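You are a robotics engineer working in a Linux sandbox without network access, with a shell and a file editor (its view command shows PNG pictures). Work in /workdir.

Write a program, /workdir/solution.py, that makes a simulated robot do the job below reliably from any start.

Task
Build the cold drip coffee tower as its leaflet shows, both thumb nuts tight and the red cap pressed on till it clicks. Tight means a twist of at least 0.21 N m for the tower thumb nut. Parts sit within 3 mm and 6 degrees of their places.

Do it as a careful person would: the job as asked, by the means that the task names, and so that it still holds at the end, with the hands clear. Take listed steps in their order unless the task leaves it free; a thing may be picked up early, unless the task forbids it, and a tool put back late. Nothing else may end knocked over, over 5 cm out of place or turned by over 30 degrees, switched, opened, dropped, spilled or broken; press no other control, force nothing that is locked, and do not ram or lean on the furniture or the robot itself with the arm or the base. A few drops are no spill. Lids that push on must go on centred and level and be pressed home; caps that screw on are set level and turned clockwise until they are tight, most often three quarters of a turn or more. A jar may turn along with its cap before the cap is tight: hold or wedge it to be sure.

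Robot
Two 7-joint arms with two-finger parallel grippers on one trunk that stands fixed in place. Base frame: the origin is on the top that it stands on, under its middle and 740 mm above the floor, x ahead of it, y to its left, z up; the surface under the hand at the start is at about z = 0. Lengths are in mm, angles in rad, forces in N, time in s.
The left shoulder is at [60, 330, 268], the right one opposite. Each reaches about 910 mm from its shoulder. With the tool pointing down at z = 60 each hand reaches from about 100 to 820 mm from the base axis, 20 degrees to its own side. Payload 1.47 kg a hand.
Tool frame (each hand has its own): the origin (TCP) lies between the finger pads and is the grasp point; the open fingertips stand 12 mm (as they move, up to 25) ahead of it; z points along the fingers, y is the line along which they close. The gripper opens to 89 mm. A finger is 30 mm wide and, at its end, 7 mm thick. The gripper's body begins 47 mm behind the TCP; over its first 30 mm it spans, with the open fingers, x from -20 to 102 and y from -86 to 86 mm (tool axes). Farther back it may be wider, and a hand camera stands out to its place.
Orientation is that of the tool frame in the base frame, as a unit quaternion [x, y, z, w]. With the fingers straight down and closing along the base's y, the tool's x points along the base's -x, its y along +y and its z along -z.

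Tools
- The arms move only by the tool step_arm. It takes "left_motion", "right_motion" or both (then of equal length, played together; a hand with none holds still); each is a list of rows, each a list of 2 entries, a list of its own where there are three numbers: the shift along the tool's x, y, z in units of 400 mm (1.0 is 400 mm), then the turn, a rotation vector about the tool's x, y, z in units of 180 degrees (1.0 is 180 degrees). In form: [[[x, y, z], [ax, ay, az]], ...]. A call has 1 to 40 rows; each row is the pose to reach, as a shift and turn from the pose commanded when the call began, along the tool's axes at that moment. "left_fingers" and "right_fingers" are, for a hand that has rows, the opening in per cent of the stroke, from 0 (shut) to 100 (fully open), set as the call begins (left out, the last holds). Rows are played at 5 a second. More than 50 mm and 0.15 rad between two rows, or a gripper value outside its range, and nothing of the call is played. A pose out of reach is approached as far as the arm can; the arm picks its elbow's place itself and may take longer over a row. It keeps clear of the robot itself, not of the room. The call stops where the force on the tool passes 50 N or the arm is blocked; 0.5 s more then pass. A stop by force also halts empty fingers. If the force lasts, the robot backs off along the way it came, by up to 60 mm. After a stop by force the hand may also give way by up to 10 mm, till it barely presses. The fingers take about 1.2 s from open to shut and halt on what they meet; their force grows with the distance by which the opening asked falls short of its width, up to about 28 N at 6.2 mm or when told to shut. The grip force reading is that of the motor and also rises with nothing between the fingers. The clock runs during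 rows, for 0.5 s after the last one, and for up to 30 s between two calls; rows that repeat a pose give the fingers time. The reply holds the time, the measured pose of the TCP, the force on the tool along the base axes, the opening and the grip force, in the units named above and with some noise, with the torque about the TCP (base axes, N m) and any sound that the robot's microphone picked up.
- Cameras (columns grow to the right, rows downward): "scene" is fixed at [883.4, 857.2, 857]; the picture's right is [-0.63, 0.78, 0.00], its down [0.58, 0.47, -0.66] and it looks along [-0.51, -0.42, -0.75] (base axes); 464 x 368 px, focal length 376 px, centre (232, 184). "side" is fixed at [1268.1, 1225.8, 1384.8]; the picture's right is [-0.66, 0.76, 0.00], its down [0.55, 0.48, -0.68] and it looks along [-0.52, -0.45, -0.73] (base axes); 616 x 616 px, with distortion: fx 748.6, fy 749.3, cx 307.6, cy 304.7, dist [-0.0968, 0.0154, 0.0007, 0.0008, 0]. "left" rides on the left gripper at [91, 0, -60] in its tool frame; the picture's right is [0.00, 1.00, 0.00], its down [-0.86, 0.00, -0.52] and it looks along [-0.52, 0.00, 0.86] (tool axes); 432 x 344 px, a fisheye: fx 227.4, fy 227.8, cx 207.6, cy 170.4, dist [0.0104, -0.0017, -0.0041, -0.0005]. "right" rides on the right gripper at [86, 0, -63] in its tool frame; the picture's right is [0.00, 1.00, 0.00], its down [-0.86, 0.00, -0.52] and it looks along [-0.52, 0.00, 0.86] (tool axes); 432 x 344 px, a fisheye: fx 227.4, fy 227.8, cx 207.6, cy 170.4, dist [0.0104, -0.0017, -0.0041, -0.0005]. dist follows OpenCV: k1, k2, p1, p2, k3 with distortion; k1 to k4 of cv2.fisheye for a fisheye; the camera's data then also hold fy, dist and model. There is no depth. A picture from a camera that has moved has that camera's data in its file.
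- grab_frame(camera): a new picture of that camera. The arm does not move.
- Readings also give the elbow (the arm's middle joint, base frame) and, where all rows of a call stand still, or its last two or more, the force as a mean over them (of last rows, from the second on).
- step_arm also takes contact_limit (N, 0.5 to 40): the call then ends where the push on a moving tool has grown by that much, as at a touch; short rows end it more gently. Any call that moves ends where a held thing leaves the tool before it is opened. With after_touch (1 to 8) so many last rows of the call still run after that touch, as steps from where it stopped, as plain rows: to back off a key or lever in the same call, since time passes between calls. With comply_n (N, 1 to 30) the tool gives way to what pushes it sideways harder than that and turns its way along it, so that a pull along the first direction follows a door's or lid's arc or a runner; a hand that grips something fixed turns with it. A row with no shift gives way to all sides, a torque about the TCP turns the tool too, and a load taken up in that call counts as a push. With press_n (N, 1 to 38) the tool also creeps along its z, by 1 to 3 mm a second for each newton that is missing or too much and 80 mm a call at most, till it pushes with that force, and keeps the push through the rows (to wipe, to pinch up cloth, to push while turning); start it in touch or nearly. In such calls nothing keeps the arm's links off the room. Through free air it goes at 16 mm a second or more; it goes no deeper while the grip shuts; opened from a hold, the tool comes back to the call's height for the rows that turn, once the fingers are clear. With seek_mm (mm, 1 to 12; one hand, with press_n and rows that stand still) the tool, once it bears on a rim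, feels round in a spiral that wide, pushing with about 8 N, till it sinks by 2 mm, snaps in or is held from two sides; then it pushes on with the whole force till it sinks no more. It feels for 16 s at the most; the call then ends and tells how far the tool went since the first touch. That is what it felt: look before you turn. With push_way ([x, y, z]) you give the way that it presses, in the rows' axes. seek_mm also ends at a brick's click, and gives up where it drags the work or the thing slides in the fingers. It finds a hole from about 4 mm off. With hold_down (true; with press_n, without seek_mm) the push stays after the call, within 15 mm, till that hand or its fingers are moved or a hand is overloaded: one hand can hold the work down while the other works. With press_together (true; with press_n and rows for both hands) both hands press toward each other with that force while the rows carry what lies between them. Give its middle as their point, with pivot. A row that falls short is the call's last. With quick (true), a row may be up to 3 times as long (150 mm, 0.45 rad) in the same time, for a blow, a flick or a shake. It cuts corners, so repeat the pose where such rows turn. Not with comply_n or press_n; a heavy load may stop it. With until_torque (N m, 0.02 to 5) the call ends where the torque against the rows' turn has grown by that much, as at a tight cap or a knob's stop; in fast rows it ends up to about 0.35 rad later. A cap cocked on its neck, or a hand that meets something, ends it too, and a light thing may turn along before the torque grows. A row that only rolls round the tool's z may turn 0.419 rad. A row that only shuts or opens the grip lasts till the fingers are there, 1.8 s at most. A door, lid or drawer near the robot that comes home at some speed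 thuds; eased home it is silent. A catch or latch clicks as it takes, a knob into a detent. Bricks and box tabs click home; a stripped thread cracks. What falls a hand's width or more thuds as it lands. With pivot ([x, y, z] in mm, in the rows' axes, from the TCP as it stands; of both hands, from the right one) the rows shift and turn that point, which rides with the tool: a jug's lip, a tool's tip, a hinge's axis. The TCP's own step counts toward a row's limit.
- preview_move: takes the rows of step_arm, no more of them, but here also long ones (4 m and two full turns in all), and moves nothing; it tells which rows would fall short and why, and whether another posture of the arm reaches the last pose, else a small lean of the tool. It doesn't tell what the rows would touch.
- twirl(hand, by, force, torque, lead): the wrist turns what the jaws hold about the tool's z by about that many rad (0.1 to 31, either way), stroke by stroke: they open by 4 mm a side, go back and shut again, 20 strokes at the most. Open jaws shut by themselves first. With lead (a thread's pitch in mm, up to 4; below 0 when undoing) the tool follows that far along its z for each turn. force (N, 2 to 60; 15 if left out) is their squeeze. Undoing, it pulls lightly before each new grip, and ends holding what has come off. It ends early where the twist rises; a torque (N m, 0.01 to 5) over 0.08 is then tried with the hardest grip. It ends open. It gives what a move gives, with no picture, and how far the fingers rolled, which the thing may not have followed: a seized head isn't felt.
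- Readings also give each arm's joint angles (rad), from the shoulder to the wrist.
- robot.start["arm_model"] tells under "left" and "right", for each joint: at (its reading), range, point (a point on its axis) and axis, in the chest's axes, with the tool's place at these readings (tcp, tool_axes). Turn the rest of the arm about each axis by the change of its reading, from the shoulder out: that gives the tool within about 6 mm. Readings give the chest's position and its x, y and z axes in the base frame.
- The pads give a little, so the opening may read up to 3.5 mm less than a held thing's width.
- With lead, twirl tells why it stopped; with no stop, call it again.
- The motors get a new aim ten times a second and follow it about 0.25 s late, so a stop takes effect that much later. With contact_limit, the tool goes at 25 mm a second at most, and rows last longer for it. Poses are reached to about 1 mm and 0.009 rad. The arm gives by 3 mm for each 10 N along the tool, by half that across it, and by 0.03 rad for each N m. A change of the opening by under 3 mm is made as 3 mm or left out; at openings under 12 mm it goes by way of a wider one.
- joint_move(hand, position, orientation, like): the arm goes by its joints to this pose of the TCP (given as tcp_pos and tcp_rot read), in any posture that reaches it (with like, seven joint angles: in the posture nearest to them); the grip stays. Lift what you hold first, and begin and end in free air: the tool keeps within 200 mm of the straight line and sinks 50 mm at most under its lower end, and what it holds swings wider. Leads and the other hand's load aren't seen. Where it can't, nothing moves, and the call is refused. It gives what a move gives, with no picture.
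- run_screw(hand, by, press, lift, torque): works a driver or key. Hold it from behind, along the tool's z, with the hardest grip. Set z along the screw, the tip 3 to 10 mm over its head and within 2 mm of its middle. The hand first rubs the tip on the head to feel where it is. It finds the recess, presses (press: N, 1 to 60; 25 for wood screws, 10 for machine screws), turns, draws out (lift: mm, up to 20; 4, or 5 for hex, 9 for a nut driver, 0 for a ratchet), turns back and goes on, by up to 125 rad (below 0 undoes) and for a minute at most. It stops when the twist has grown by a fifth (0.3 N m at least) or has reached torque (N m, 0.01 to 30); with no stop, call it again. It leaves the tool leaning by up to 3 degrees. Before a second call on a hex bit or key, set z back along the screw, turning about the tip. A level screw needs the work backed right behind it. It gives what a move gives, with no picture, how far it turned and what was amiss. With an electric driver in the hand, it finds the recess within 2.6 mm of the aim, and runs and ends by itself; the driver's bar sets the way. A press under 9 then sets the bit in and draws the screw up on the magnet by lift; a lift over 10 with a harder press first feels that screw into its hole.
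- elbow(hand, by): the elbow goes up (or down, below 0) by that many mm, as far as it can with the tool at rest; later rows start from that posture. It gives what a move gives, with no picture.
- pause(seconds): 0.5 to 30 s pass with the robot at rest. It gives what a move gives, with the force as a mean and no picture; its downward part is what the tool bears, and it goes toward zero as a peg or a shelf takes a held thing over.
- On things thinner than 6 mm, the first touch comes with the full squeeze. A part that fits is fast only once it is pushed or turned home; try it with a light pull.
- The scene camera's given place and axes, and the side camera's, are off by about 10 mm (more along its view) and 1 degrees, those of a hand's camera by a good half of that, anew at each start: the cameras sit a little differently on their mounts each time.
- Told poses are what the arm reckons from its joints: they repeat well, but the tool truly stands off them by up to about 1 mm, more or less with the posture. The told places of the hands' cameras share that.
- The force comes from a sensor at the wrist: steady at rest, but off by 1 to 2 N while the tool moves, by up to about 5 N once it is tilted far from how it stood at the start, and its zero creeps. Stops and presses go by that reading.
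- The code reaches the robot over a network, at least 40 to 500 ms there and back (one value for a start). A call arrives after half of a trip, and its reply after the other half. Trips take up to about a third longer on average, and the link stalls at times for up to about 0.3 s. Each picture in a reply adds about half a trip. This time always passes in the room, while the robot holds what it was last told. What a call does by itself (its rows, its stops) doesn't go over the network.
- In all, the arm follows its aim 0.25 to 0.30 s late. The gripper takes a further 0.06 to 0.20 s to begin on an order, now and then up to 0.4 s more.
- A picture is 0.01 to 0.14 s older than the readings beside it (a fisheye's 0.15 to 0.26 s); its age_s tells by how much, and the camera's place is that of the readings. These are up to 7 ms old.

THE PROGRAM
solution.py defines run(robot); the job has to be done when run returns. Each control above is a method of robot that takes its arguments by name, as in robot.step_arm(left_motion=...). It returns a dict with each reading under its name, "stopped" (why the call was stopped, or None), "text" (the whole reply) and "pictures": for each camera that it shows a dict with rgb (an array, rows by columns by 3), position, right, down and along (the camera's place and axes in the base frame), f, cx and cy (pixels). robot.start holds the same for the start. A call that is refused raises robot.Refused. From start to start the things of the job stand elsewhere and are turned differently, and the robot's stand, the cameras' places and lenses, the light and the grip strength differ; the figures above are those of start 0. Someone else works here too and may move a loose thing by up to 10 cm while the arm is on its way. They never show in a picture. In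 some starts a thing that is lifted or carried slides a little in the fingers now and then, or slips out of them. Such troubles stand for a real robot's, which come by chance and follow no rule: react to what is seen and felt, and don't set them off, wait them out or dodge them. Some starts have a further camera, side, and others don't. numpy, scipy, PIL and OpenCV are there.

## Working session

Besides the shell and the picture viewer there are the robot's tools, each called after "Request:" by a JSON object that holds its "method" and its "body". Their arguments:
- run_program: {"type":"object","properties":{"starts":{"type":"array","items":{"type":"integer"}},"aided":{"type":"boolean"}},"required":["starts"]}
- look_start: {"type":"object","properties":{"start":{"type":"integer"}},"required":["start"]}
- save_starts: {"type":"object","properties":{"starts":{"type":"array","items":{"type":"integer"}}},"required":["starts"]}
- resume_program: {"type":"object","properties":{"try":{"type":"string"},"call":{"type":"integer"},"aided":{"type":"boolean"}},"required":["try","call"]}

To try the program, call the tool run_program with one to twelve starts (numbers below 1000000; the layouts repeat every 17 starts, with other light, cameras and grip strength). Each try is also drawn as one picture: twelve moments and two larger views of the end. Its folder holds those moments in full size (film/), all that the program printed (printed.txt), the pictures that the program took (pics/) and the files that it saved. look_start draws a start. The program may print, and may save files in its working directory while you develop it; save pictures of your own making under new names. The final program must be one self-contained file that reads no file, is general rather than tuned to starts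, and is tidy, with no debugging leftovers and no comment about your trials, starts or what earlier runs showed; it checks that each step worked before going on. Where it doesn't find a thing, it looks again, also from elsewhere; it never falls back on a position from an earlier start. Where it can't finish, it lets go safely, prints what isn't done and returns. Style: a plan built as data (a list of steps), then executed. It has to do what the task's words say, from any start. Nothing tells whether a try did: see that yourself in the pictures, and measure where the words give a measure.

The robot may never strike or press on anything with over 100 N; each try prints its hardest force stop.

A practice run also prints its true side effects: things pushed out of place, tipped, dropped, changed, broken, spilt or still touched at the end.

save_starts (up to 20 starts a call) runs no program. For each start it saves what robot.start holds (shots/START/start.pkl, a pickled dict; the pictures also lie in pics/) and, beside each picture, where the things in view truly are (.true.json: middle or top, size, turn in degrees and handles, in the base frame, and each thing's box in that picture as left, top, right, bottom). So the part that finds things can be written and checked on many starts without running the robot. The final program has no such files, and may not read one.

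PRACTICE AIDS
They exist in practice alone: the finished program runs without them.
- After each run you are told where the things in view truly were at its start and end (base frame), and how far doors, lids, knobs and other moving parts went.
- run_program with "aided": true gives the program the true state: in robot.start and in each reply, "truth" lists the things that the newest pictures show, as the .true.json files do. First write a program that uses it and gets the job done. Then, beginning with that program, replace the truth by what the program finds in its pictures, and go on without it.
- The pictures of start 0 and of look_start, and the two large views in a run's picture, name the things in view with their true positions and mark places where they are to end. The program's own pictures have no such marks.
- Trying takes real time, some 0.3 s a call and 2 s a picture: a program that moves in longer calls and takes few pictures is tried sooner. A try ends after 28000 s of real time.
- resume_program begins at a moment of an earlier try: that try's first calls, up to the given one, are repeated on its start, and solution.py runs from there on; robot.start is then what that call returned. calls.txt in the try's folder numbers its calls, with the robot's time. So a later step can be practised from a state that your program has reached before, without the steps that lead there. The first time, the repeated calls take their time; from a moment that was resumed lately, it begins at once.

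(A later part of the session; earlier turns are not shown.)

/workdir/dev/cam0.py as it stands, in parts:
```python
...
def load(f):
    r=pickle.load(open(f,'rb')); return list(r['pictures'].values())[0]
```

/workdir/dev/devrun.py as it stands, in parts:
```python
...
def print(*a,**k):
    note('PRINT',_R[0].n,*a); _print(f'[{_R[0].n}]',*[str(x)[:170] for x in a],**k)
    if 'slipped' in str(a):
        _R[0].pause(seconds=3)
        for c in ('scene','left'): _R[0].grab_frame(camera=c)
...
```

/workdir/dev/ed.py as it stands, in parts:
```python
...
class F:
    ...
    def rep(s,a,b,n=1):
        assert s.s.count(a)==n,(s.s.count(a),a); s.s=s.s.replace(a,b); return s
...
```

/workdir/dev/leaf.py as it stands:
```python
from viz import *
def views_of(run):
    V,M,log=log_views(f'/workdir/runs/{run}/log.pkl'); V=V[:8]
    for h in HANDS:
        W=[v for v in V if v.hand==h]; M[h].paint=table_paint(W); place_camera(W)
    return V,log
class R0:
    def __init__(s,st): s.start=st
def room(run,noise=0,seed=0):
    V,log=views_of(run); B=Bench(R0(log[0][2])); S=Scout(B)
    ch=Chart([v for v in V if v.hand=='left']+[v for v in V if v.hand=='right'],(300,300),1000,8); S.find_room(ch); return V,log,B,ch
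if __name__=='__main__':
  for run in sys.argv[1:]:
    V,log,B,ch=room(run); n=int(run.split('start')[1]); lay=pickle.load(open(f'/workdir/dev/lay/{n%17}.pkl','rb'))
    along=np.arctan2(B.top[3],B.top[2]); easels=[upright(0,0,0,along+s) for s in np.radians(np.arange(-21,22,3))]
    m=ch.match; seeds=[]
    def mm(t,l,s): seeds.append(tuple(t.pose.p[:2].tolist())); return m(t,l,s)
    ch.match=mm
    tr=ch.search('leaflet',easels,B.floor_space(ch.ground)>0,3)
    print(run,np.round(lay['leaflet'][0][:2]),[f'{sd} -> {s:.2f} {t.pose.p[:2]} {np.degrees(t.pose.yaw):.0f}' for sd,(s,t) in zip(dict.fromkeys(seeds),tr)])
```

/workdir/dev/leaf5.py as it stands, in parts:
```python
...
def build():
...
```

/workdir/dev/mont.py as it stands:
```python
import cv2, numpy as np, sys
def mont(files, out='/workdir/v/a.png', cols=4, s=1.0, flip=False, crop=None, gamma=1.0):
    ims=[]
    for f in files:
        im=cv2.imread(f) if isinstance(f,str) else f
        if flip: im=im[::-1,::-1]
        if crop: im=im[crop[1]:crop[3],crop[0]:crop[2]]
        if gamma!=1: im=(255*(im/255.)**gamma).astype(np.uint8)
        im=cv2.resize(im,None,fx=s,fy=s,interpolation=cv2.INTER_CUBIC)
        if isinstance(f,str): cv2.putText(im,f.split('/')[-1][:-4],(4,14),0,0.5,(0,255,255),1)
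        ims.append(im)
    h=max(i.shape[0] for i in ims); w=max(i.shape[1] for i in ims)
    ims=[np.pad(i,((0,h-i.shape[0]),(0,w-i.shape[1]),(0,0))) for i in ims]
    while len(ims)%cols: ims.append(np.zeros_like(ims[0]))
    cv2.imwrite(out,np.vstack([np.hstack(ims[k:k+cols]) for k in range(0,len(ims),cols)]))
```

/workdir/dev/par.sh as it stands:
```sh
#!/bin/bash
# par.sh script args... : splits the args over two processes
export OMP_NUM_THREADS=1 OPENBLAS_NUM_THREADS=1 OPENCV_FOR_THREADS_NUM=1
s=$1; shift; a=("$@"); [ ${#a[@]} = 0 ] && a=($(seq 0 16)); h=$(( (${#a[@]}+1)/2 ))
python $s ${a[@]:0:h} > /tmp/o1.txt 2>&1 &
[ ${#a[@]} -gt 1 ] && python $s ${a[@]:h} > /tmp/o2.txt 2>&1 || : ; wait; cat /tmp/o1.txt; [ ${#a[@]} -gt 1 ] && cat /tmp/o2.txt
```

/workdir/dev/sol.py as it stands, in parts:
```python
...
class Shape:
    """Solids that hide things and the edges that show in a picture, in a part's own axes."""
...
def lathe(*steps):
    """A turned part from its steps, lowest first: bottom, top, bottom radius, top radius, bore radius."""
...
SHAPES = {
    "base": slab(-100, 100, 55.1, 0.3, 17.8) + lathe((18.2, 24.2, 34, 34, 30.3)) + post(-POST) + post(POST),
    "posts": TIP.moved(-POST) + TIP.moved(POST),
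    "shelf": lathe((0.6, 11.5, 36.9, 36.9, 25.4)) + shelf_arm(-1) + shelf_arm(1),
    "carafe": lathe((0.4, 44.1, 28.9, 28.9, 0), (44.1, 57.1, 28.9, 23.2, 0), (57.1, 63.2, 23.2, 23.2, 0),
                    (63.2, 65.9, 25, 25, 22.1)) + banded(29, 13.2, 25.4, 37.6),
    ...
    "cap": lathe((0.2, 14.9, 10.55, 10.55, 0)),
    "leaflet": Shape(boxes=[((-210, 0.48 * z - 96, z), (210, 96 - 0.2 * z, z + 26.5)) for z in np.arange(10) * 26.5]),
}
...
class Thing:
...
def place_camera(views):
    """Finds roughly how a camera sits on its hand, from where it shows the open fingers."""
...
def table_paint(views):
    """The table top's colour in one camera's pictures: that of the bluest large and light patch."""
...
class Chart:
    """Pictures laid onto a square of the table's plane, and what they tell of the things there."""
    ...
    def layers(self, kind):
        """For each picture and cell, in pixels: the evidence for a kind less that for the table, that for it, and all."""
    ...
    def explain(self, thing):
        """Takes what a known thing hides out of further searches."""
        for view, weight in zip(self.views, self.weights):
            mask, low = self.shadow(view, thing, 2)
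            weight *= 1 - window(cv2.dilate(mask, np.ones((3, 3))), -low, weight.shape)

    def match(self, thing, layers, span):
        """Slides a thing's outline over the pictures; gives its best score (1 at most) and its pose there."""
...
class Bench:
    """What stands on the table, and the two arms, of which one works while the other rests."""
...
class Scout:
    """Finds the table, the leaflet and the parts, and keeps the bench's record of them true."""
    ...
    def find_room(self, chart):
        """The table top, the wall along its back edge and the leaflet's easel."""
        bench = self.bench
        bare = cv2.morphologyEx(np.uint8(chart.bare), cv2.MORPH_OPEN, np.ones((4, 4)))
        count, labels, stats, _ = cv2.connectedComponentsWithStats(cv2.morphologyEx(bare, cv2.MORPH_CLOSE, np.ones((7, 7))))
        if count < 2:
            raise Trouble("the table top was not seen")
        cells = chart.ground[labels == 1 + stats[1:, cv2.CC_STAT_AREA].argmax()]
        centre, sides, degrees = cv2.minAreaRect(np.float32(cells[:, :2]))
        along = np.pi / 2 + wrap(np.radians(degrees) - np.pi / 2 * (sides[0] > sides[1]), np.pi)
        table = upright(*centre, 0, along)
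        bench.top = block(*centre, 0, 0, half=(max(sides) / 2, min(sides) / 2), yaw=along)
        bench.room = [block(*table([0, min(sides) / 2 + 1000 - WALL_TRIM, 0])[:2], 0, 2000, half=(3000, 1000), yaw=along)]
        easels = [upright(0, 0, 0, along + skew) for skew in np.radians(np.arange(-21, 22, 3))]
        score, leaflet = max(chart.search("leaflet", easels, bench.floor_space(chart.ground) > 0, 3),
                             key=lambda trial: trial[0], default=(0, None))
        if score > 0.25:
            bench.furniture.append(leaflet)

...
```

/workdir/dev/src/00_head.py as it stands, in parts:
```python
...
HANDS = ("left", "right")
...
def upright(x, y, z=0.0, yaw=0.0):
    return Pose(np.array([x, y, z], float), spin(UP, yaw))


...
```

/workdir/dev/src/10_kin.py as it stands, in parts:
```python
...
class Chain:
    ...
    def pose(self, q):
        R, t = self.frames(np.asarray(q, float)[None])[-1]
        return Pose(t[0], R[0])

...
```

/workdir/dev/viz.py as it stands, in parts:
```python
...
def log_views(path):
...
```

```bash
cd /workdir; cat dev/src/80_plan.py dev/src/50_arm.py
```

```text
# ---------------------------------------------------------------- the job

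@dataclass(frozen=True)
class Step:
    action: str
    kind: str
    mate: str              # what takes the part
    seat: float            # height of its foot in its place
    ledges: tuple = ()     # heights of its foot at which it may catch on the way there
    x: float = 0.0         # along the base, from its middle
    play: float = 0.0      # how far it can safely be set off its mate's middle

    def __str__(self):
        return f"{self.action} the {self.kind}" + ("" if not self.x else " on one post" if self.x < 0 else " on the other post")


PLAN = [
    Step("set", "carafe", "base", 20, (24.2,)),
    Step("set", "shelf", "posts", 106, (212,)),
    Step("set", "cup", "shelf", 92, (118,), play=0.6),
    Step("set", "sieve", "cup", 96, (146,), play=0.5),
    Step("set", "spreader", "cup", 140, (160, 146), play=0.6),
    Step("set", "sleeve", "posts", 118, (212,), -POST),
    Step("set", "sleeve", "posts", 118, (212,), POST),
    Step("set", "shelf", "posts", 184, (212,)),
    Step("set", "nut", "posts", 203.5, (212,), -POST),
    Step("tighten", "nut", "posts", 196, x=-POST),
    Step("set", "nut", "posts", 203.5, (212,), POST),
    Step("tighten", "nut", "posts", 196, x=POST),
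    Step("set", "jar", "shelf", 178, (196,), play=0.6),
    Step("set", "valve", "jar", 182, (246, 185.5), play=0.4),
    Step("set", "lid", "jar", 240, (269, 261, 246), play=0.5),
    Step("set", "cap", "valve", 263, (269,)),
    Step("press", "cap", "valve", 262),
]
TRIES = 10
HARDEST_PUSH = 43.0


class Builder:
    """Carries out the steps of the plan."""

    def __init__(self, robot):
        self.bench = Bench(robot)
        self.scout = Scout(self.bench)
        self.hands = Hands(self.bench, self.scout)

    def carry_out(self, step):
        """Tries a step till it works."""
        self.bench.cramped = False
        for _ in range(TRIES):
            try:
                self.empty_hands()
                return getattr(self, step.action)(step)
            except Lost:
                raise
            except Trouble as trouble:
                print(f"{step}: {trouble}")
                if isinstance(trouble, Cramped):
                    self.make_do(step.kind)
        raise Trouble(f"gave up after {TRIES} tries")

    def make_do(self, kind):
        """Allows narrower ways; if these do not help, also those that have failed before, and has the part sought anew."""
        bench = self.bench
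        if bench.cramped:
            for arm in bench.arms:
                arm.shunned.clear()
            for part in bench.besides(*(arm.load for arm in bench.arms)):
                if part.kind == kind:
                    self.scout.forget(part)
        bench.cramped = True

    def find(self, kind):
        """The part of a kind that is nearest to the base; one that has fallen over is stood up first."""
        bench = self.bench
        for _ in range(5):
            for wanted in ("base", kind):
                if wanted in bench.missing:
                    self.scout.hunt(wanted)
            parts = [part for part in bench.loose if part.kind == kind]
            if not parts or not bench.tower:
                raise Lost(f"the {kind if bench.tower else 'base'} is nowhere to be seen")
            part = min(parts, key=lambda part: (part.pose.tilt < 0.5, np.linalg.norm(part.pose.p - bench.base.pose.p)))
            if part.pose.tilt < 0.5:
                return part
            self.hands.stand_up(part)
        raise Trouble(f"the {kind} does not stay upright")

    def set(self, step):
        bench, hands, part = self.bench, self.hands, self.find(step.kind)
        errand = hands.fetch(part, hands.place_of(step), step.ledges[0] - step.seat + HOVER)
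        arm, bench.link.heard = errand.arm, ""
        try:
            hands.seat(arm, step, errand.place)
        except Slip as slip:
            print(f"{step}: {slip}")
        hands.let_go(arm)
        part.pose = hands.place_of(step)
        if self.inspect(arm, part)[0] < BORNE_OUT:
            arm.move(arm.aim.raised(30), rest=2)
            if self.inspect(arm, part)[0] < BORNE_OUT:
                self.scout.forget(part)
                raise Trouble(f"the {part.kind} is not to be seen in its place")
        part.pose = hands.place_of(step)
        bench.loose.remove(part)
        bench.tower.append(part)

    def inspect(self, arm, part, rises=(0,)):
        """Measures a part of the tower, which may stand higher than thought by any of these; gives agreement and pose."""
        view = arm.look()
        self.scout.follow_tower(view)
        spread = np.array([1, 1, 1.5, 0, 0, 0.01 * (part.kind == "shelf")])
        return best_fit([view], part.kind, [part.pose.raised(rise) for rise in rises], spread, self.bench.besides(part))

    def built(self, step):
        parts, place = [part for part in self.bench.tower if part.kind == step.kind], self.hands.place_of(step)
        return min(parts, key=lambda part: np.linalg.norm(part.pose.p - place.p))

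    def go_over(self, part, grasp, opening, rolling=False):
        """Brings the arm that can best get at a part of the tower (and roll about it) to just over it."""
        bench, bare = self.bench, hand_balls(opening)
        goals = [pose @ grasp.tool for pose in likenesses(part.kind, part.pose)]
        options = [(way.cost + 0.1 * np.abs(way.top - arm.q) @ JOINT_COST + abs(arm.reach(part.pose.p) - 420) / 300, arm, way)
                   for arm in bench.arms for way in bench.approaches(arm, goals, bare, bare, part)]
        least, best = np.inf, None
        for cost, arm, way in sorted(options, key=lambda option: option[0]):
            if rolling and cost < least:
                cost += 4 / (sum(bench.roll_room(arm, way.bottom, way.goal, bare, part)) + 0.05) - 1.4
            if cost < least:
                least, best = cost, (arm, way)
        if not best:
            raise Cramped(f"no arm can get at the {part.kind}")
        arm, way = best
        bench.travel(arm, way.top)
        arm.fingers(opening)
        arm.move(way.goal.raised(22), step=20, rest=2)
        return arm

    def tighten(self, step):
        """Runs a nut down its thread, looking at it between rounds of strokes, till it takes the twist."""
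        nut, grasp = self.built(step), grasps("nut")[0]
        opening = grasp.opening(10)
        arm, tight = self.go_over(nut, grasp, opening, rolling=True), False
        for _ in range(6):
            score, seen = self.inspect(arm, nut, step.seat - nut.pose.p[2] + np.arange(4) * 2.5)
            if score < BORNE_OUT:
                raise Trouble("the nut is not to be seen on its post")
            left = np.clip(seen.p[2] - step.seat, 0, 7.5)
            nut.pose = self.hands.place_of(step).raised(left)
            if tight and left < 2.5:
                return
            middle = Pose(upright(*seen.p[:2], step.seat + 3)(grasp.tool.p), fingers_down(arm.aim.yaw))
            arm.move(middle, step=4, contact_limit=6)
            tight = self.hands.screw(arm, nut, middle, left / LEAD)
            arm.fingers(opening)
            arm.move(middle.raised(24), step=8, rest=2)
        raise Trouble("the nut does not get tight")

    def press(self, step):
        """Pushes on the cap with the shut fingers, a little harder each time and straight down, till it clicks."""
        link, cap = self.bench.link, self.built(step)
        if link.clicked:
            return
        top = grasp_at(14.9 * UP, fingers_down(0), 0)
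        arm = self.go_over(cap, top, 0)
        score, seen = self.inspect(arm, cap, (-3, 0, 3))
        if score < BORNE_OUT:
            raise Trouble("the cap is not to be seen on the valve")
        goal = Pose(seen(top.tool.p), arm.aim.R)
        arm.move(goal.raised(5), step=5, rest=2, contact_limit=6)
        idle = arm.read("contact_force")[2]
        arm.glide(goal.raised(-6), step=1, contact_limit=4)
        aims, touch = [arm.aim], arm.tool.p
        while not link.clicked and len(aims) < 16 and arm.read("contact_force")[2] - idle < HARDEST_PUSH:
            aims.append(aims[-1].shifted(0.8 * (touch - arm.tool.p) * FLAT - 1.3 * UP))
            if arm.glide(aims[-1], rest=1):
                break
            arm.aim = aims[-1]
        arm.glide_through([aim for aim in aims[::-1] if aim.p[2] >= arm.aim.p[2]] + [aims[0].raised(2)])
        arm.move(goal.raised(25), step=10, rest=2)
        if not link.clicked:
            raise Trouble("the cap did not click")

    def empty_hands(self):
        """Sets down what a hand still holds."""
        for arm in self.bench.arms:
            if arm.load and not arm.holding:
                self.scout.forget(arm.load)
                arm.load = None
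            elif arm.load:
                self.hands.put_away(arm)
            elif arm.read("gripper_force") > 10 and arm.opening > 3:
                self.hands.let_go(arm)

    def withdraw(self):
        """Leaves both hands empty and clear of the work."""
        retreats = [functools.partial(self.bench.make_way, arm) for arm in self.bench.arms]
        for move in [self.empty_hands, self.hands.unload] + retreats:
            try:
                move()
            except Trouble as trouble:
                print(f"While clearing the hands: {trouble}")


def run(robot):
    builder, left = Builder(robot), list(PLAN)
    try:
        builder.scout.survey()
        while left:
            builder.carry_out(left[0])
            left.pop(0)
    except Exception as trouble:
        print(f"Stopped: {trouble}.")
    builder.withdraw()
    print("Not done: " + "; ".join(map(str, left)) if left else "The tower is built.")
# ---------------------------------------------------------------- the arms

class Link:
    """The robot's controls, its latest readings and what it has heard."""

    def __init__(self, robot):
        self.robot, self.reading, self.heard = robot, robot.start, ""

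    def call(self, control, **arguments):
        try:
            reply = getattr(self.robot, control)(**arguments)
        except self.robot.Refused as refusal:
            raise Refusal(f"{control} was refused: {refusal}") from refusal
        if "left_tcp_pos" in reply:
            self.reading = reply
        self.heard += str(reply.get("heard", ""))
        return reply

    @property
    def clicked(self):
        return "snap" in self.heard or "click" in self.heard


class Arm:
    """One arm. aim: the tool's commanded pose. load: the part that it holds. hold: that part's pose in tool axes."""

    def __init__(self, link, side):
        start = link.robot.start
        self.link, self.side = link, side
        self.mount = Mount(*[self.tool.inv() @ told_pose(start["pictures"][side])] * 2)
        self.chain = Chain(start["arm_model"][side], Pose(np.array(start["chest position"], float)))
        self.aim, self.rest, self.before = self.tool, self.q, self.q
        self.load, self.hold, self.width, self.rest_tilt = None, None, 0.0, 0.0
        self.views, self.still = [], True
        self.shunned = []

    def read(self, name):
        return np.array(self.link.reading[f"{self.side}_{name}"], float)

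    @property
    def q(self):
        return self.read("joint angles")

    @property
    def tool(self):
        return Pose(self.read("tcp_pos"), Rotation.from_quat(self.read("tcp_rot")).as_matrix())

    @property
    def opening(self):
        return float(self.read("opening"))

    @property
    def holding(self):
        return self.opening > 0.4 * self.width

    def grip(self, part):
        """Notes that the fingers have shut on a part."""
        self.load, self.hold, self.width = part, self.tool.inv() @ part.pose, self.opening
        self.rest_tilt = part.pose.tilt * (part.pose.tilt > 0.5)

    def reach(self, point):
        return np.linalg.norm((point - self.chain.shoulder)[..., :2], axis=-1)

    def bearing(self, point):
        return angle_about(UP, heading(0), point - self.chain.shoulder)

    def shuns(self, postures):
        """Which of the postures are like one in which a move has failed."""
        return np.any([np.zeros(len(postures))] + [self.chain.apart(postures, bad) < 50 for bad in self.shunned], 0)

    def hand(self):
        """Balls of the hand and of what it holds, in tool axes."""
        return laden_balls(self.opening, self.load, self.hold) if self.load else hand_balls(self.opening)

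    def order(self, control, aim, **arguments):
        """Gives a control that takes the tool to a new aim; tells why it stopped short, or None."""
        self.before = self.q
        reply = self.link.call(control, **arguments)
        stopped = reply["stopped"] or next((f"blocked, {line}" for line in reply if "leant on" in line), None)
        self.aim = self.tool if stopped or np.linalg.norm(self.tool.p - aim.p) > 3 else aim
        self.still = False
        if self.load:
            self.load.pose = self.tool @ self.hold
            if stopped and "left the tool" in stopped:
                self.width = np.inf
            if not self.holding:
                raise Slip(f"the {self.load.kind} slipped out of the fingers")
            if abs(self.opening - self.width) > 2.2:
                self.width = self.opening
                raise Trouble(f"the {self.load.kind} has slid in the fingers")
        return stopped

    def glide_through(self, poses, opening=None, **options):
        """Moves the tool through poses, five a second; tells why it stopped short, or None."""
        start, shift = self.aim, poses[-1].p - self.aim.p
        ways = [start.inv() @ pose for pose in poses]
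        options[f"{self.side}_motion"] = [[list(way.p / 400), list(turn_of(way.R) / np.pi)] for way in ways]
        if opening is not None:
            options[f"{self.side}_fingers"] = float(np.clip(100 * opening / WIDEST, 0, 100))
        stopped = self.order("step_arm", poses[-1], **options)
        if stopped and "row's line" in stopped:
            self.aim = start.toward(poses[-1], (self.tool.p - start.p) @ shift / max(shift @ shift, 1e-6))
        return stopped

    def glide(self, goal, step=30.0, rest=0, **options):
        """Moves the tool along a straight line and rests there for some rows."""
        step = max(step, np.linalg.norm(goal.p - self.aim.p) / (38 - rest))
        stopped = self.glide_through(stepped([self.aim, goal], step) + [goal] * rest, **options)
        self.still = rest > 0 and not stopped
        return stopped

    def expect(self, goal, stopped):
        if stopped or np.linalg.norm(self.tool.p - goal.p) > 6:
            self.shunned.append(self.q)
            if "blocked" in (stopped or ""):
                back = self.before - self.q
                self.take_posture(self.q + back * 0.2 / max(np.abs(back).max(), 0.2))
            raise Trouble(f"the {self.side} hand did not get where it was sent ({stopped or 'out of reach'})")

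    def move(self, goal, **options):
        """A glide that is to meet nothing."""
        self.expect(goal, self.glide(goal, **options))

    def tour(self, poses):
        """Goes through poses, which are to meet nothing."""
        for first in range(0, len(poses), 22):
            rows = poses[first:first + 22]
            self.expect(rows[-1], self.glide_through(rows))

    def fingers(self, opening):
        self.glide(self.aim, opening=opening, rest=2 + int(abs(opening - self.opening) / 14))

    def take_posture(self, q):
        """Goes to a posture nearby by the joints or, if that is refused, through the tool's poses on the way."""
        pose = self.chain.pose(q)
        try:
            return self.order("joint_move", pose, hand=self.side, position=list(pose.p), like=list(q),
                              orientation=list(Rotation.from_matrix(pose.R).as_quat()))
        except Refusal:
            poses = [self.chain.pose(each) for each in np.linspace(self.q, q, 7)[1:]]
            return self.glide_through(stepped([self.aim] + poses, 35))

    def swing(self, way):
        """Follows waypoints of joint angles in short legs; tells whether the arm kept to them."""
        for a, b in zip(way, way[1:]):
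            legs = int(np.abs(b - a) @ JOINT_COST / 1.2) + 1
            for q in np.linspace(a, b, legs + 1)[1:]:
                self.expect(self.chain.pose(q), self.take_posture(q))
                if self.chain.apart(self.q, q) > 30:
                    return False
        return not way or abs(self.q[0] - way[-1][0]) < 0.35

    def look(self):
        """A picture, once the hand has been still for long enough."""
        if not self.still:
            self.link.call("pause", seconds=0.5)
            self.still = True
        picture = self.link.call("grab_frame", camera=self.side)["pictures"][self.side]
        return View(picture, self.mount, self.tool, self.opening)
```

```bash
cd /workdir/dev; cat viz.py | head -80; cat ed.py; cat S.py; ls ../runs/*/log.pkl | wc -l; ls ../runs/*/log.pkl | tr '\n' ' '; python -c "
import pickle,numpy as np
for n in range(17):
    l=pickle.load(open(f'lay/{n}.pkl','rb')); print(n,np.round(l['leaflet'][0],1) if 'leaflet' in l else None, l['leaflet'][1:] )
"
```

```text
from S import *
import glob
from mont import mont
def show(edges,k=4,pad=10,box=None,gamma=0.75,label=''):
    if not isinstance(edges,list): edges=[edges]
    v=edges[0].view; P=np.vstack([e.pixels() for e in edges])
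    lo=np.maximum(P.min(0)-pad,0).astype(int); hi=np.minimum(P.max(0)+pad,v.size).astype(int)
    if box: k=min(box/(hi-lo))
    im=(255*(v.rgb[lo[1]:hi[1],lo[0]:hi[0],::-1]/255)**gamma).astype(np.uint8); im=cv2.resize(im,None,fx=k,fy=k,interpolation=cv2.INTER_CUBIC)
    for e in edges:
        for p,o in zip(e.pixels(),e.sorts): cv2.circle(im,tuple((((p-lo+.5)*k-.5)*16).astype(int)),16,[(255,0,255),(0,255,0),(0,0,255)][o],-1,cv2.LINE_AA,4)
    cv2.putText(im,label,(3,14),0,0.5,(0,255,255))
    return im
def truth_things(T):
    return [Thing(t['name'].split()[-1],upright(*t['centre'][:2],t['foot_top_z'][0],np.radians(t['yaw']))) for t in T if 'leaflet' not in t['name']]
def tool_of(r,h): return Pose(np.array(r[h+'_tcp_pos']),Rotation.from_quat(r[h+'_tcp_rot']).as_matrix())
def load_log(path):
    if '/' not in path: path=glob.glob(f'/workdir/runs/{path}*/log.pkl')[0]
    log=[]
    with open(path,'rb') as f:
        try:
            while 1: log.append(pickle.load(f))
        except EOFError: pass
    return log[0] if isinstance(log[0],list) else log
def log_views(path):
    log=load_log(path); out=[]; last=None; s=log[0][2]; M={h:Mount(*[tool_of(s,h).inv()@told_pose(s['pictures'][h])]*2) for h in HANDS}
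    for h in HANDS: M[h].home=M[h].pose
    for k,(n,kw,r) in enumerate(log):
        if 'left_tcp_pos' in r: last=r
        if n=='grab_frame' and kw['camera'] in HANDS:
            h=kw['camera']
            v=View(r['pictures'][h],M[h],tool_of(last,h),last[h+'_opening']); v.tool=v.pose; v.hand=h; v.truth=r.get('truth'); v.k=k; v.reading=last; out.append(v)
    return out,M,log
def survey(i):
    """views (hand + fixed) and true things of survey run i (0..16)"""
    n=102+i; V,M,log=log_views(glob.glob(f'/workdir/runs/01[78]_start{n}/log.pkl')[0])
    for nme,kw,r in log:
        if nme=='grab_frame' and kw['camera'] not in HANDS:
            p=r['pictures'][kw['camera']]; v=View(p,Mount(*[told_pose(p)]*2)); v.hand=kw['camera']; v.truth=r['truth']; V.append(v)
    T={}
    for nme,kw,r in log:
        for t in r.get('truth',[]): T.setdefault((t['name'],round(t['centre'][0]/25),round(t['centre'][1]/25)) if t['name'] in('tower shelf','brass post sleeve','tower thumb nut') else t['name'],t)
    U=[]
    for t in T.values():
        if not any(u['name']==t['name'] and np.linalg.norm(np.subtract(u['centre'],t['centre']))<10 for u in U): U.append(t)
    leaf=[t for t in U if 'leaflet' in t['name']]
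    return V,truth_things(U),(leaf[0] if leaf else None),log
"""tiny edit helpers"""
class F:
    def __init__(s,name): s.p=f'/workdir/dev/src/{name}.py'; s.s=open(s.p).read()
    def rep(s,a,b,n=1):
        assert s.s.count(a)==n,(s.s.count(a),a); s.s=s.s.replace(a,b); return s
    def span(s,a,b,new):
        assert s.s.count(a)==1,(s.s.count(a),a); i=s.s.index(a); j=s.s.index(b,i+1) if b else len(s.s); s.s=s.s[:i]+new+s.s[j:]; return s
    def __enter__(s): return s
    def __exit__(s,t,*a):
        if t is None: open(s.p,'w').write(s.s)
"""loads the source parts as one module"""
import glob,sys,types,os
src=''.join(open(f).read() for f in sorted(glob.glob('/workdir/dev/src/*.py')))
if open('/workdir/dev/sol.py').read()!=src:
    tmp=f'/workdir/dev/sol.{os.getpid()}'; open(tmp,'w').write(src); os.replace(tmp,'/workdir/dev/sol.py')
sys.path.insert(0,'/workdir/dev')
from sol import *
import sol, pickle
np.set_printoptions(precision=2, suppress=True, linewidth=200)
def start(i): return pickle.load(open(f'/workdir/shots/{i}/start.pkl','rb'))
def chains(s): 
    ch=Pose(np.array(s['chest position']),np.eye(3))
    return {h:Chain(s['arm_model'][h],ch) for h in HANDS}
45
../runs/005_start14/log.pkl ../runs/006_start13/log.pkl ../runs/007_start13/log.pkl ../runs/008_start13/log.pkl ../runs/009_start13/log.pkl ../runs/010_start13/log.pkl ../runs/011_start13/log.pkl ../runs/014_start13/log.pkl ../runs/014_start14/log.pkl ../runs/015_start13/log.pkl ../runs/015_start14/log.pkl ../runs/015_start30/log.pkl ../runs/016_start14/log.pkl ../runs/016_start30/log.pkl ../runs/017_start102/log.pkl ../runs/017_start103/log.pkl ../runs/017_start104/log.pkl ../runs/017_start105/log.pkl ../runs/017_start106/log.pkl ../runs/017_start107/log.pkl ../runs/017_start108/log.pkl ../runs/017_start109/log.pkl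 ../runs/017_start110/log.pkl ../runs/018_start111/log.pkl ../runs/018_start112/log.pkl ../runs/018_start113/log.pkl ../runs/018_start114/log.pkl ../runs/018_start115/log.pkl ../runs/018_start116/log.pkl ../runs/018_start117/log.pkl ../runs/018_start118/log.pkl ../runs/019_start119/log.pkl ../runs/020_start119/log.pkl ../runs/020_start122/log.pkl ../runs/021_start118/log.pkl ../runs/022_start118/log.pkl ../runs/024_start153/log.pkl ../runs/025_start153/log.pkl ../runs/026_start105/log.pkl ../runs/029_start189/log.pkl ../runs/029_start194/log.pkl ../runs/029_start200/log.pkl ../runs/030_start206/log.pkl ../runs/033_start233/log.pkl ../runs/037_start312/log.pkl 0 [ 20. 690.   0.] (np.float64(1.361356816555577),)
1 [-50. 630.   0.] (np.float64(1.361356816555577),)
2 [ 30. 660.   0.] (np.float64(1.7802358370342162),)
3 [430. 660.   0.] (np.float64(0.7330382858376184),)
4 [ 50. 770.   0.] (np.float64(1.6755160819145563),)
5 [-150.  350.    0.] (np.float64(1.7802358370342162),)
6 [-40. 630.   0.] (np.float64(1.7802358370342162),)
7 [330. 610.   0.] (np.float64(0.8901179185171081),)
8 [ 40. 670.   0.] (np.float64(1.6661706501753046),)
9 [ 10. 640.   0.] (np.float64(1.413716694115407),)
10 [-160.  300.    0.] (np.float64(1.6231562043547265),)
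11 [450. 660.   0.] (np.float64(0.738114404033364),)
12 [-140.  500.    0.] (np.float64(1.361356816555577),)
13 [ 50. 670.   0.] (np.float64(1.5184364492350666),)
14 [ 30. 680.   0.] (np.float64(1.5707963267948966),)
15 [-20. 660.   0.] (np.float64(1.6755160819145563),)
16 [ 20. 640.   0.] (np.float64(1.5707963267948966),)
```

```bash
cd /workdir/dev; cat > leaf6.py <<'EOF'
from leaf import *
import time
def get(run):
    if run=='fail':
        import leaf5
        return leaf5.build(), leaf5.s, 312
    n=int(run.split('start')[1])
    V,M,log=log_views(f'/workdir/runs/{run}/log.pkl')
    V=[v for v in V if v.hand=='right'][:4]+[v for v in V if v.hand=='left'][:4]
    for h in HANDS:
        W=[v for v in V if v.hand==h]; M[h].paint=table_paint(W); place_camera(W)
    return V,log[0][2],n
SHAPES['column']=lathe((0,25,66,66,0),(25,330,56,56,0))
if __name__=='__main__':
  for run in sys.argv[1:]:
    V,s,n=get(run); lay=pickle.load(open(f'/workdir/dev/lay/{n%17}.pkl','rb'))
    print(run,np.round(lay['leaflet'][0][:2]),round(np.degrees(lay['leaflet'][1])))
    for mode in 'AB':
        B=Bench(R0(s)); S=Scout(B); ch=Chart(V[4:]+V[:4],(300,300),1000,8); se=ch.search; res=[]
        ch.search=lambda *a:(res.extend(se(*a)),res)[1]
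        if mode=='B':
            for arm in B.arms: ch.explain(Thing('column',upright(*arm.chain.shoulder[:2])))
        t=time.process_time(); S.find_room(ch); L=ch.layers('leaflet')
        print('   ',mode,[f'{s:.2f}/{ch.match(t,L,16)[0]:.2f} {t.pose.p[:2]} {np.degrees(t.pose.yaw):.0f}' for s,t in res],round(time.process_time()-t,1))
EOF
./par.sh leaf6.py fail 037_start312 033_start233 030_start206 029_start200 029_start194 029_start189 026_start105 025_start153 020_start119 020_start122 021_start118
```

```text
048 [-0.3 -0.4  0.1] [-0.67 -0.65 -0.58] 6.7747345
044 [ 0.   0.1 -0.2] [0.71 0.73 0.77] 7.20741
046 [0.2 0.1 0.4] [-6.21 -6.34 -6.28] 7.036769
047 [ 0.   0.5 -0.6] [-1.11 -1.03 -0.9 ] 5.277427
[ 4.94 -0.21  0.02] [ 2.45 -8.77 -8.16]
[ 5.01 -0.24  0.03] [ 2.17 -2.56 -4.25]
fail [-40. 630.] 102
    A ['0.60/0.61 [-12. 476.] 101', '0.49/0.54 [-52. 668.] 101', '0.09/0.24 [   4. -476.] 83'] 1.3
    B ['0.77/0.87 [-36. 620.] 101', '0.47/0.53 [-60. 684.] 104', '0.26/0.66 [-20. 548.] 104'] 1.3
037_start312 [-40. 630.] 102
    A ['0.62/0.80 [-44. 628.] 101', '0.47/0.52 [-60. 684.] 104', '0.42/0.62 [-12. 492.] 101'] 1.3
    B ['0.77/0.87 [-36. 620.] 101', '0.48/0.53 [-60. 684.] 104', '0.26/0.67 [-20. 548.] 104'] 1.3
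033_start233 [-140.  500.] 78
    A ['0.53/0.71 [-140.  484.] 81', '0.38/0.53 [-132.  564.] 81', '0.08/0.07 [  -4. -476.] 81'] 1.3
    B ['0.70/0.82 [-140.  484.] 81', '0.44/0.61 [-132.  564.] 81', '0.23/0.49 [-116.  428.] 90'] 1.4
030_start206 [ 30. 660.] 102
    A ['0.76/0.78 [ 44. 652.] 99', '0.32/0.36 [ 12. 764.] 102', '0.25/0.38 [ 60. 508.] 96'] 1.3
    B ['0.84/0.84 [ 36. 652.] 99', '0.34/0.36 [ 20. 756.] 102', '0.27/0.44 [ 60. 580.] 105'] 1.3
029_start200 [ 50. 670.] 87
    A ['0.72/0.76 [ 44. 660.] 92', '0.34/0.37 [ 36. 820.] 92', '0.31/0.44 [ 44. 516.] 83'] 1.3
    B ['0.76/0.80 [ 44. 660.] 92', '0.37/0.37 [ 36. 812.] 92', '0.31/0.51 [ 44. 588.] 92'] 1.3
029_start194 [330. 610.] 51
    A ['0.82/0.83 [324. 596.] 54', '0.35/0.39 [372. 716.] 66', '0.27/0.40 [244. 500.] 51'] 1.3
    B ['0.82/0.83 [324. 596.] 54', '0.35/0.39 [372. 716.] 66', '0.34/0.43 [252. 508.] 48'] 1.3
029_start189 [ 30. 660.] 102
    A ['0.77/0.77 [ 44. 652.] 102', '0.32/0.33 [ 20. 756.] 102', '0.35/0.39 [ 60. 500.] 96'] 1.4
    B ['0.82/0.81 [ 44. 652.] 102', '0.35/0.36 [ 20. 748.] 102', '0.56/0.77 [ 44. 620.] 99'] 1.4
026_start105 [430. 660.] 42
    A ['0.75/0.84 [412. 652.] 45', '0.36/0.37 [564. 820.] 54', '0.35/0.46 [356. 604.] 42'] 1.2
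    B ['0.75/0.84 [412. 652.] 45', '0.36/0.37 [564. 820.] 54', '0.35/0.46 [356. 604.] 42'] 1.2
025_start153 [ 20. 690.] 78
    A ['0.69/0.83 [ 12. 668.] 81', '0.33/0.36 [ 36. 820.] 81', '0.24/0.26 [ 20. 500.] 90'] 1.3
    B ['0.68/0.85 [ 20. 668.] 81', '0.36/0.38 [ 36. 812.] 81', '0.51/0.58 [-12. 684.] 96'] 1.3
020_start119 [ 20. 690.] 78
    A ['0.69/0.83 [ 12. 668.] 81', '0.34/0.37 [ 28. 804.] 84', '0.26/0.24 [ 20. 492.] 93'] 1.4
    B ['0.73/0.86 [ 12. 676.] 81', '0.38/0.39 [ 28. 796.] 81', '0.63/0.86 [ 12. 676.] 81'] 1.3
020_start122 [430. 660.] 42
    A ['0.74/0.84 [412. 652.] 42', '0.34/0.33 [556. 820.] 60', '0.30/0.42 [348. 596.] 42'] 1.3
    B ['0.74/0.84 [412. 652.] 42', '0.34/0.33 [556. 820.] 60', '0.30/0.42 [348. 596.] 42'] 1.3
Traceback (most recent call last):
  File "/workdir/dev/leaf6.py", line 16, in <module>
    V,s,n=get(run); lay=pickle.load(open(f'/workdir/dev/lay/{n%17}.pkl','rb'))
          ~~~^^^^^
  File "/workdir/dev/leaf6.py", line 11, in get
    W=[v for v in V if v.hand==h]; M[h].paint=table_paint(W); place_camera(W)
                                              ~~~~~~~~~~~^^^
  File "/workdir/dev/sol.py", line 741, in table_paint
    colours = np.vstack([log_colours(view.rgb)[::3, ::3].reshape(-1, 3) for view in views])
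ValueError: need at least one array to concatenate
```

```bash
cd /workdir/dev; ./par.sh leaf6.py $(for n in $(seq 102 110); do echo 017_start$n; done) $(for n in $(seq 111 118); do echo 018_start$n; done); cat src/10_kin.py | sed -n 1,70p
```

```text
017_start102 [ 20. 690.] 78
    A ['0.68/0.81 [ 20. 668.] 81', '0.34/0.34 [ 36. 820.] 81', '0.27/0.29 [ 20. 492.] 93'] 1.4
    B ['0.69/0.83 [ 20. 668.] 81', '0.36/0.37 [ 36. 812.] 81', '0.50/0.56 [-12. 684.] 96'] 1.4
017_start103 [-50. 630.] 78
    A ['0.58/0.80 [-52. 620.] 81', '0.35/0.39 [-44. 732.] 84', '0.28/0.44 [-20. 476.] 105'] 1.3
    B ['0.74/0.90 [-52. 620.] 81', '0.36/0.43 [-44. 724.] 84', '0.45/0.67 [-60. 556.] 81'] 1.3
017_start104 [ 30. 660.] 102
    A ['0.76/0.79 [ 36. 652.] 99', '0.32/0.33 [  4. 764.] 108', '0.39/0.44 [ 52. 508.] 81'] 1.4
    B ['0.84/0.84 [ 28. 652.] 99', '0.34/0.37 [ 12. 764.] 102', '0.32/0.46 [ 60. 580.] 105'] 1.3
017_start105 [430. 660.] 42
    A ['0.75/0.84 [412. 652.] 45', '0.36/0.37 [556. 820.] 57', '0.35/0.47 [356. 604.] 42'] 1.3
    B ['0.75/0.84 [412. 652.] 45', '0.36/0.37 [556. 820.] 57', '0.35/0.47 [356. 604.] 42'] 1.3
017_start106 [ 50. 770.] 96
    A ['0.72/0.70 [ 52. 732.] 96', '0.36/0.36 [ 28. 908.] 102', '0.03/0.36 [ 60. 660.] 96'] 1.3
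    B ['0.76/0.74 [ 52. 732.] 96', '0.38/0.37 [ 28. 908.] 102', '0.12/0.39 [ 60. 660.] 96'] 1.3
017_start107 [-150.  350.] 102
    A ['0.46/0.70 [-148.  340.] 99', '0.37/0.45 [-172.  396.] 102', '0.12/0.28 [-100.  244.] 69'] 1.5
    B ['0.54/0.83 [-148.  340.] 99', '0.43/0.55 [-164.  396.] 105', '0.09/0.39 [-100.  244.] 69'] 1.4
017_start108 [-40. 630.] 102
    A ['0.67/0.80 [-44. 620.] 102', '0.44/0.52 [-60. 684.] 102', '0.43/0.61 [-12. 484.] 105'] 1.3
    B ['0.80/0.87 [-44. 620.] 102', '0.45/0.53 [-60. 684.] 102', '0.35/0.67 [-28. 548.] 105'] 1.3
017_start109 [330. 610.] 51
    A ['0.80/0.81 [324. 596.] 54', '0.37/0.40 [380. 684.] 57', '0.32/0.38 [236. 492.] 48'] 1.4
    B ['0.81/0.82 [324. 596.] 54', '0.37/0.40 [380. 684.] 57', '0.37/0.47 [260. 524.] 51'] 1.4
017_start110 [ 40. 670.] 95
    A ['0.72/0.80 [ 44. 668.] 95', '0.34/0.36 [ 28. 780.] 98', '0.29/0.43 [ 60. 516.] 83'] 1.4
    B ['0.80/0.85 [ 44. 668.] 95', '0.37/0.38 [ 28. 780.] 98', '0.68/0.85 [ 44. 660.] 95'] 1.3
018_start111 [ 10. 640.] 81
    A ['0.71/0.81 [ 12. 636.] 81', '0.30/0.32 [ 28. 780.] 84', '0.41/0.46 [ 20. 500.] 90'] 1.5
    B ['0.82/0.86 [ 12. 620.] 81', '0.33/0.35 [-28. 772.] 105', '0.43/0.61 [ 12. 564.] 81'] 1.5
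018_start112 [-160.  300.] 93
    A ['0.42/0.70 [-164.  308.] 93', '0.30/0.40 [-172.  364.] 96', '0.09/0.33 [-372. -284.] 99'] 1.3
    B ['0.49/0.78 [-156.  308.] 93', '0.33/0.49 [-172.  364.] 96', '0.17/0.56 [-124.  228.] 69'] 1.5
018_start113 [450. 660.] 42
    A ['0.73/0.82 [444. 652.] 42', '0.31/0.29 [620. 860.] 57', '0.38/0.52 [396. 620.] 42'] 1.3
    B ['0.73/0.82 [444. 652.] 42', '0.31/0.29 [620. 860.] 57', '0.38/0.52 [396. 620.] 42'] 1.4
018_start114 [-140.  500.] 78
    A ['0.63/0.76 [-148.  492.] 78', '0.38/0.53 [-132.  580.] 81', '0.20/0.48 [-156.  428.] 75'] 1.5
    B ['0.79/0.87 [-140.  484.] 81', '0.43/0.62 [-132.  580.] 81', '0.26/0.42 [-116.  428.] 93'] 1.5
018_start115 [ 50. 670.] 87
    A ['0.72/0.75 [ 44. 660.] 90', '0.35/0.36 [ 36. 804.] 93', '0.37/0.40 [ 44. 508.] 87'] 1.5
    B ['0.76/0.80 [ 44. 660.] 93', '0.38/0.36 [ 36. 796.] 93', '0.40/0.50 [ 44. 596.] 93'] 1.3
018_start116 [ 30. 680.] 90
    A ['0.73/0.78 [ 36. 668.] 87', '0.32/0.34 [ 36. 804.] 87', '0.58/0.80 [ 20. 684.] 90'] 1.4
    B ['0.78/0.82 [ 36. 676.] 90', '0.35/0.38 [ 28. 796.] 93', '0.60/0.83 [ 28. 668.] 90'] 1.4
018_start117 [-20. 660.] 96
    A ['0.70/0.85 [-20. 660.] 99', '0.40/0.45 [-36. 740.] 99', '0.29/0.40 [  4. 484.] 99'] 1.5
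    B ['0.80/0.88 [-20. 660.] 99', '0.42/0.47 [-36. 740.] 99', '0.31/0.52 [-12. 588.] 99'] 1.5
018_start118 [ 20. 640.] 90
    A ['0.76/0.81 [ 28. 628.] 90', '0.34/0.35 [-12. 740.] 111', '0.51/0.56 [ 28. 500.] 90'] 1.5
    B ['0.83/0.84 [ 28. 628.] 90', '0.36/0.37 [-12. 732.] 111', '0.66/0.83 [ 20. 604.] 87'] 1.4
# ---------------------------------------------------------------- the robot's shape

WIDEST = 88.8
SWIVELS = np.array([0] + [side * size for size in (.15, .35, .6, .9, 1.2, 1.6, 2, 2.3, 2.55, 2.75) for side in (1, -1)])
SHY = np.array([0.08, 0.08, 0.08, 0.1, 0.08, 0.08, 0.4])    # how far the joints stay from the ends of their ranges
PLUMB = 0.09    # with the second joint nearer to zero than this, the first and the third cannot be steered apart

# Balls (x, y, z, radius) that cover the left arm's links, from the shoulder, with all joints at zero.
LINK_BALLS = {
    0: [(0, 0, -55, 50), (0, 8, 0, 54)],
    1: [(0, -72, 0, 54), (0, -82, 55, 48), (0, -72, 112, 52), (0, -12, 125, 56), (0, 0, 190, 48)],
    2: [(8, -5, 235, 50), (30, -15, 270, 52), (52, -22, 293, 52)],
    3: [(52, 55, 293, 50), (17, 60, 330, 48), (-15, 45, 375, 50), (-25, 5, 411, 48), (-25, 0, 456, 42)],
    4: [(-25, 5, 501, 44), (-25, 38, 541, 44), (-25, 60, 586, 38), (-25, 55, 635, 42)],
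    5: [(-25, -5, 635, 46), (-62, 0, 640, 46), (-101, 0, 650, 48), (-101, 0, 701, 42)],
}


def fingertip(opening):
    """How far the fingertips stand ahead of the TCP at this opening."""
    return np.sqrt(55.0 ** 2 - (opening / 2 - 8.94) ** 2) - 30.04


def finger_balls(opening):
    tip, half = fingertip(opening), opening / 2
    knuckle = np.array([np.interp(opening, [0, 25, 62, 89], v) for v in ([47, 59, 74, 83], [-42, -45, -56, -68])])
    root = np.array([half + 13, tip - 45])
    balls = [(x, half + 3.5, tip - dz, 3.5) for x in (-12.5, -4, 4, 12.5) for dz in (3.5, 9)]
    balls += [(x, half + 6.5, tip - dz, 6.5) for x in (-9.5, 0, 9.5) for dz in (17, 28, 39)]
    balls += [(0, *(root + share * (knuckle - root)), 10) for share in (0.2, 0.6, 1)]
    return np.array([(x, side * y, z, r) for x, y, z, r in balls for side in (-1, 1)])


PALM_BALLS = np.array(
    [(x, side * y, z, r) for side in (-1, 1) for x, y, z, r in
     [(-13, 44, -55, 8), (21, 44, -55, 8), (4, 28, -71, 25), (2, 22, -100, 32), (0, 12, -130, 39), (0, 12, -160, 40)]]
    + [(4, 0, -71, 25), (-45, 0, -92, 22), (-45, 0, -111, 22),
       (45, 0, -118, 9), (58, 0, -110, 9), (71, 0, -101, 9), (92, 0, -80, 27)], float)


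def hand_balls(opening):
    return np.vstack([finger_balls(opening), PALM_BALLS])


class Chain:
    """Kinematics of one arm, with the three shoulder axes meeting in a point."""

    def __init__(self, model, chest):
        points, axes = np.array(model["point"]), unit(np.array(model["axis"]))
        tool = Pose(np.array(model["tcp"]), Rotation.from_matrix(np.array(model["tool_axes"]).T).as_matrix())
        for j in range(6, -1, -1):
            back = spin(axes[j], -model["at"][j])
            undo = Pose(points[j] - back @ points[j], back)
            points[j + 1:], axes[j + 1:], tool = undo(points[j + 1:]), axes[j + 1:] @ back.T, undo @ tool
        self.points, self.axes, self.tool = chest(points), axes @ chest.R.T, chest @ tool
        self.low, self.high = np.array(model["range"]).T + [SHY, -SHY]
        self.shoulder, self.elbow, self.wrist = self.points[[1, 3, 5]]
        mirror = [1, np.sign(self.shoulder[1]), 1, 1]
        self.links = {j: np.array(b) * mirror + [*self.shoulder, 0] for j, b in LINK_BALLS.items()}

    def frames(self, q):
        """Rotation and shift of every link and of the tool, for rows of joint angles."""
        R, t, out = np.eye(3)[None], np.zeros((1, 3)), []
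        for j in range(7):
            step = spin(self.axes[j], q[:, j])
            t = t + (R @ (self.points[j] - step @ self.points[j])[..., None])[..., 0]
            R = R @ step
            out.append((R, t))
        return out + [(R @ self.tool.R, t + R @ self.tool.p)]
```

```bash
cd /workdir/dev; PYTHONPATH=. python - <<'EOF'
from ed import F
with F('20_shapes') as f:
    f.rep('''    "leaflet": Shape(boxes''','''    "column": lathe((0, 25, 66, 66, 0), (25, 330, 56, 56, 0)),
    "leaflet": Shape(boxes''')
with F('60_scout') as f:
    f.rep('''        """The table top, the wall along its back edge and the leaflet's easel."""
        bench = self.bench
''','''        """The table top, the wall along its back edge and the leaflet's easel, which is as white as the arms' columns."""
        bench = self.bench
        for arm in bench.arms:
            chart.explain(Thing("column", upright(*arm.chain.shoulder[:2])))
''')
EOF
cat ../runs/035_start312/printed.txt | head -30; sed -n 1,200p fake3.py; cat mk.py
```

```text
tighten the nut on the other post: the wrist has no room to turn
tighten the nut on the other post: the wrist has no room to turn
tighten the nut on the other post: no arm can get at the nut
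tighten the nut on the other post: the wrist has no room to turn
tighten the nut on the other post: no arm can get at the nut
tighten the nut on the other post: the wrist has no room to turn
tighten the nut on the other post: the wrist has no room to turn
tighten the nut on the other post: the wrist has no room to turn
tighten the nut on the other post: no arm can get at the nut
tighten the nut on the other post: the wrist has no room to turn
Stopped: gave up after 10 tries.
Not done: tighten the nut on the other post; set the jar; set the valve; set the lid; set the cap; press the cap
"""random layouts drawn from the pooled ones, through the real retry loop"""
from fake import *
import io,contextlib
POOL={}
for i in range(17):
    (cx,cy,w,h,a),leaf,T=world(i); tb=upright(cx,cy,0,a)
    for t in T: POOL.setdefault(t.kind,[]).append(tb.inv()(t.pose.p))
def layout(seed,B):
    R=np.random.default_rng(seed); (cx,cy,w,h,a),leaf,T=world(seed%17); tb=upright(cx,cy,0,a)
    B.top=block(cx,cy,0,0,half=(w,h),yaw=a); B.room=[block(*tb([0,h+1000-WALL_TRIM,0])[:2],0,2000,half=(3000,1000),yaw=a)]; B.furniture=[leaf]; B.tower=[]; B.loose=[]
    for t in T:
        for _ in range(2000):
            if seed<1000: t.pose=upright(*(t.pose.p[:2]+R.normal(size=2)),0,t.pose.yaw+R.normal()*.01); break
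            P=POOL[t.kind]; t.pose=upright(*tb(P[R.integers(len(P))]+R.normal(size=3)*(20 if t.kind=='base' else 35))[:2],0,R.uniform(-3.2,3.2)); bl=thing_balls(t); P=np.column_stack([t.pose(bl[:,:3]),bl[:,3]])
            reach=min(arm.reach(t.pose.p) for arm in B.arms)
            if gaps([P],[x for u in B.things for x in thing_blocks(u)])[0]>28 and (B.floor_space(P[:,:3]*FLAT)-P[:,3]).min()>(28 if t.kind!='base' else 45) and reach<(640 if t.kind!='base' else 520) and (t.kind!='base' or reach>200 and np.hypot(*t.pose.p[:2])>190): break
        (B.tower if t.kind=='base' else B.loose).append(t)
def prepare(seed):
    F=Fake(seed%17); b=Builder(F); B=b.bench; notes=[]
    for arm in B.arms[::-1]:
        arm.look=lambda:None; assert len(b.scout.look_round(arm,SURVEY_SPOTS[arm.side],420,4))==4; arm.rest=arm.q
    layout(seed,B)
    for arm in B.arms[::-1]: B.park(arm)
    B.missing=[]
    H=b.hands; sol.fit=lambda *a,**k:[]; b.scout.measure=lambda *a:None; H.confirm=lambda *a:None; b.scout.follow_tower=lambda v:1; H.sight_load=lambda *a:1; b.scout.forget=lambda p:None
    b.inspect=lambda arm,part,lows=0:(1,part.pose if part.kind!='nut' or not F.tight else upright(*part.pose.p[:2],196))
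    H.lower=lambda arm,goal,level:(arm.move(goal),0)[1]
    take=H.take; carry=H.carry
    def tk(part,e): F.width=e.grasp.width; g=e.grasp.tool; notes.append(f"{'f'*int(e.above[5]<0)}{e.arm.side[0].upper()}{'' if abs(g.R[2,0])<.01 else f'{g.R[2,0]:+.1f}'}"); return take(part,e)
    def cr(arm,*a):
        n=F.jm; carry(arm,*a)
        if F.jm>n: notes[-1]+=f's{F.jm-n}'
        if arm.q[5]<0: notes[-1]+='f'
    H.take=tk; H.carry=cr
    return F,b,B,H,notes
_path=Space.path; KEEP=0
def path(s,a,b,**k):
    t=time.time(); w=_path(s,a,b,**k)
    if KEEP and (w is None or len(w)>2):
        with open(f'/tmp/paths_{os.getpid()}.pkl','ab') as f: pickle.dump((s,a,b,w,time.time()-t),f)
    return w
import os
Space.path=path
def skip(B,H,st):
    if st.action=='set':
        p=[p for p in B.loose if p.kind==st.kind][0]; B.loose.remove(p); p.pose=H.place_of(st); B.tower.append(p)
def simulate(seed,until=None):
    F,b,B,H,notes=prepare(seed); out=[]; t0=time.time(); bad=0
    for k,st in enumerate(PLAN):
        if k==until: return F,b,B,H
        notes.clear(); F.width=30*(st.action=='tighten'); F.strokes=0; F.tight=False; s=io.StringIO()
        try:
            with contextlib.redirect_stdout(s): b.carry_out(st)
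            if s.getvalue(): out.append(f"{k}:{st.kind}({'/'.join(l.split(': ')[1][:28] for l in s.getvalue().splitlines())})")
        except Trouble as e:
            bad+=1; P=[p.pose.p[:2].round() for p in B.loose if p.kind==st.kind]
            out.append(f"[[{k}:{st} {P}: {'/'.join(dict.fromkeys(l.split(': ')[1][:36] for l in s.getvalue().splitlines()))}]]")
            for arm in B.arms: arm.load=None; F.q[arm.side]=arm.rest; B.link.call('pause',seconds=0); arm.aim=arm.tool
            skip(B,H,st)
    print('FAIL' if bad else 'ok',seed,B.base.pose.p[:2].round(),*out,f'| {F.t:.0f}s odd {getattr(F,"odd",0)} cpu {time.time()-t0:.0f}',flush=True)
if __name__=='__main__':
    for a in sys.argv[1:]: simulate(int(a))
"""solution.py = src parts + dev additions"""
import sys,glob
src=''.join(open(f).read() for f in sorted(glob.glob('/workdir/dev/src/*.py')))
for f in sys.argv[1:]: src+='\n\n'+(f if '=' in f else open('/workdir/dev/'+f).read())
open('/workdir/solution.py','w').write(src)
compile(src,'s','exec')
```

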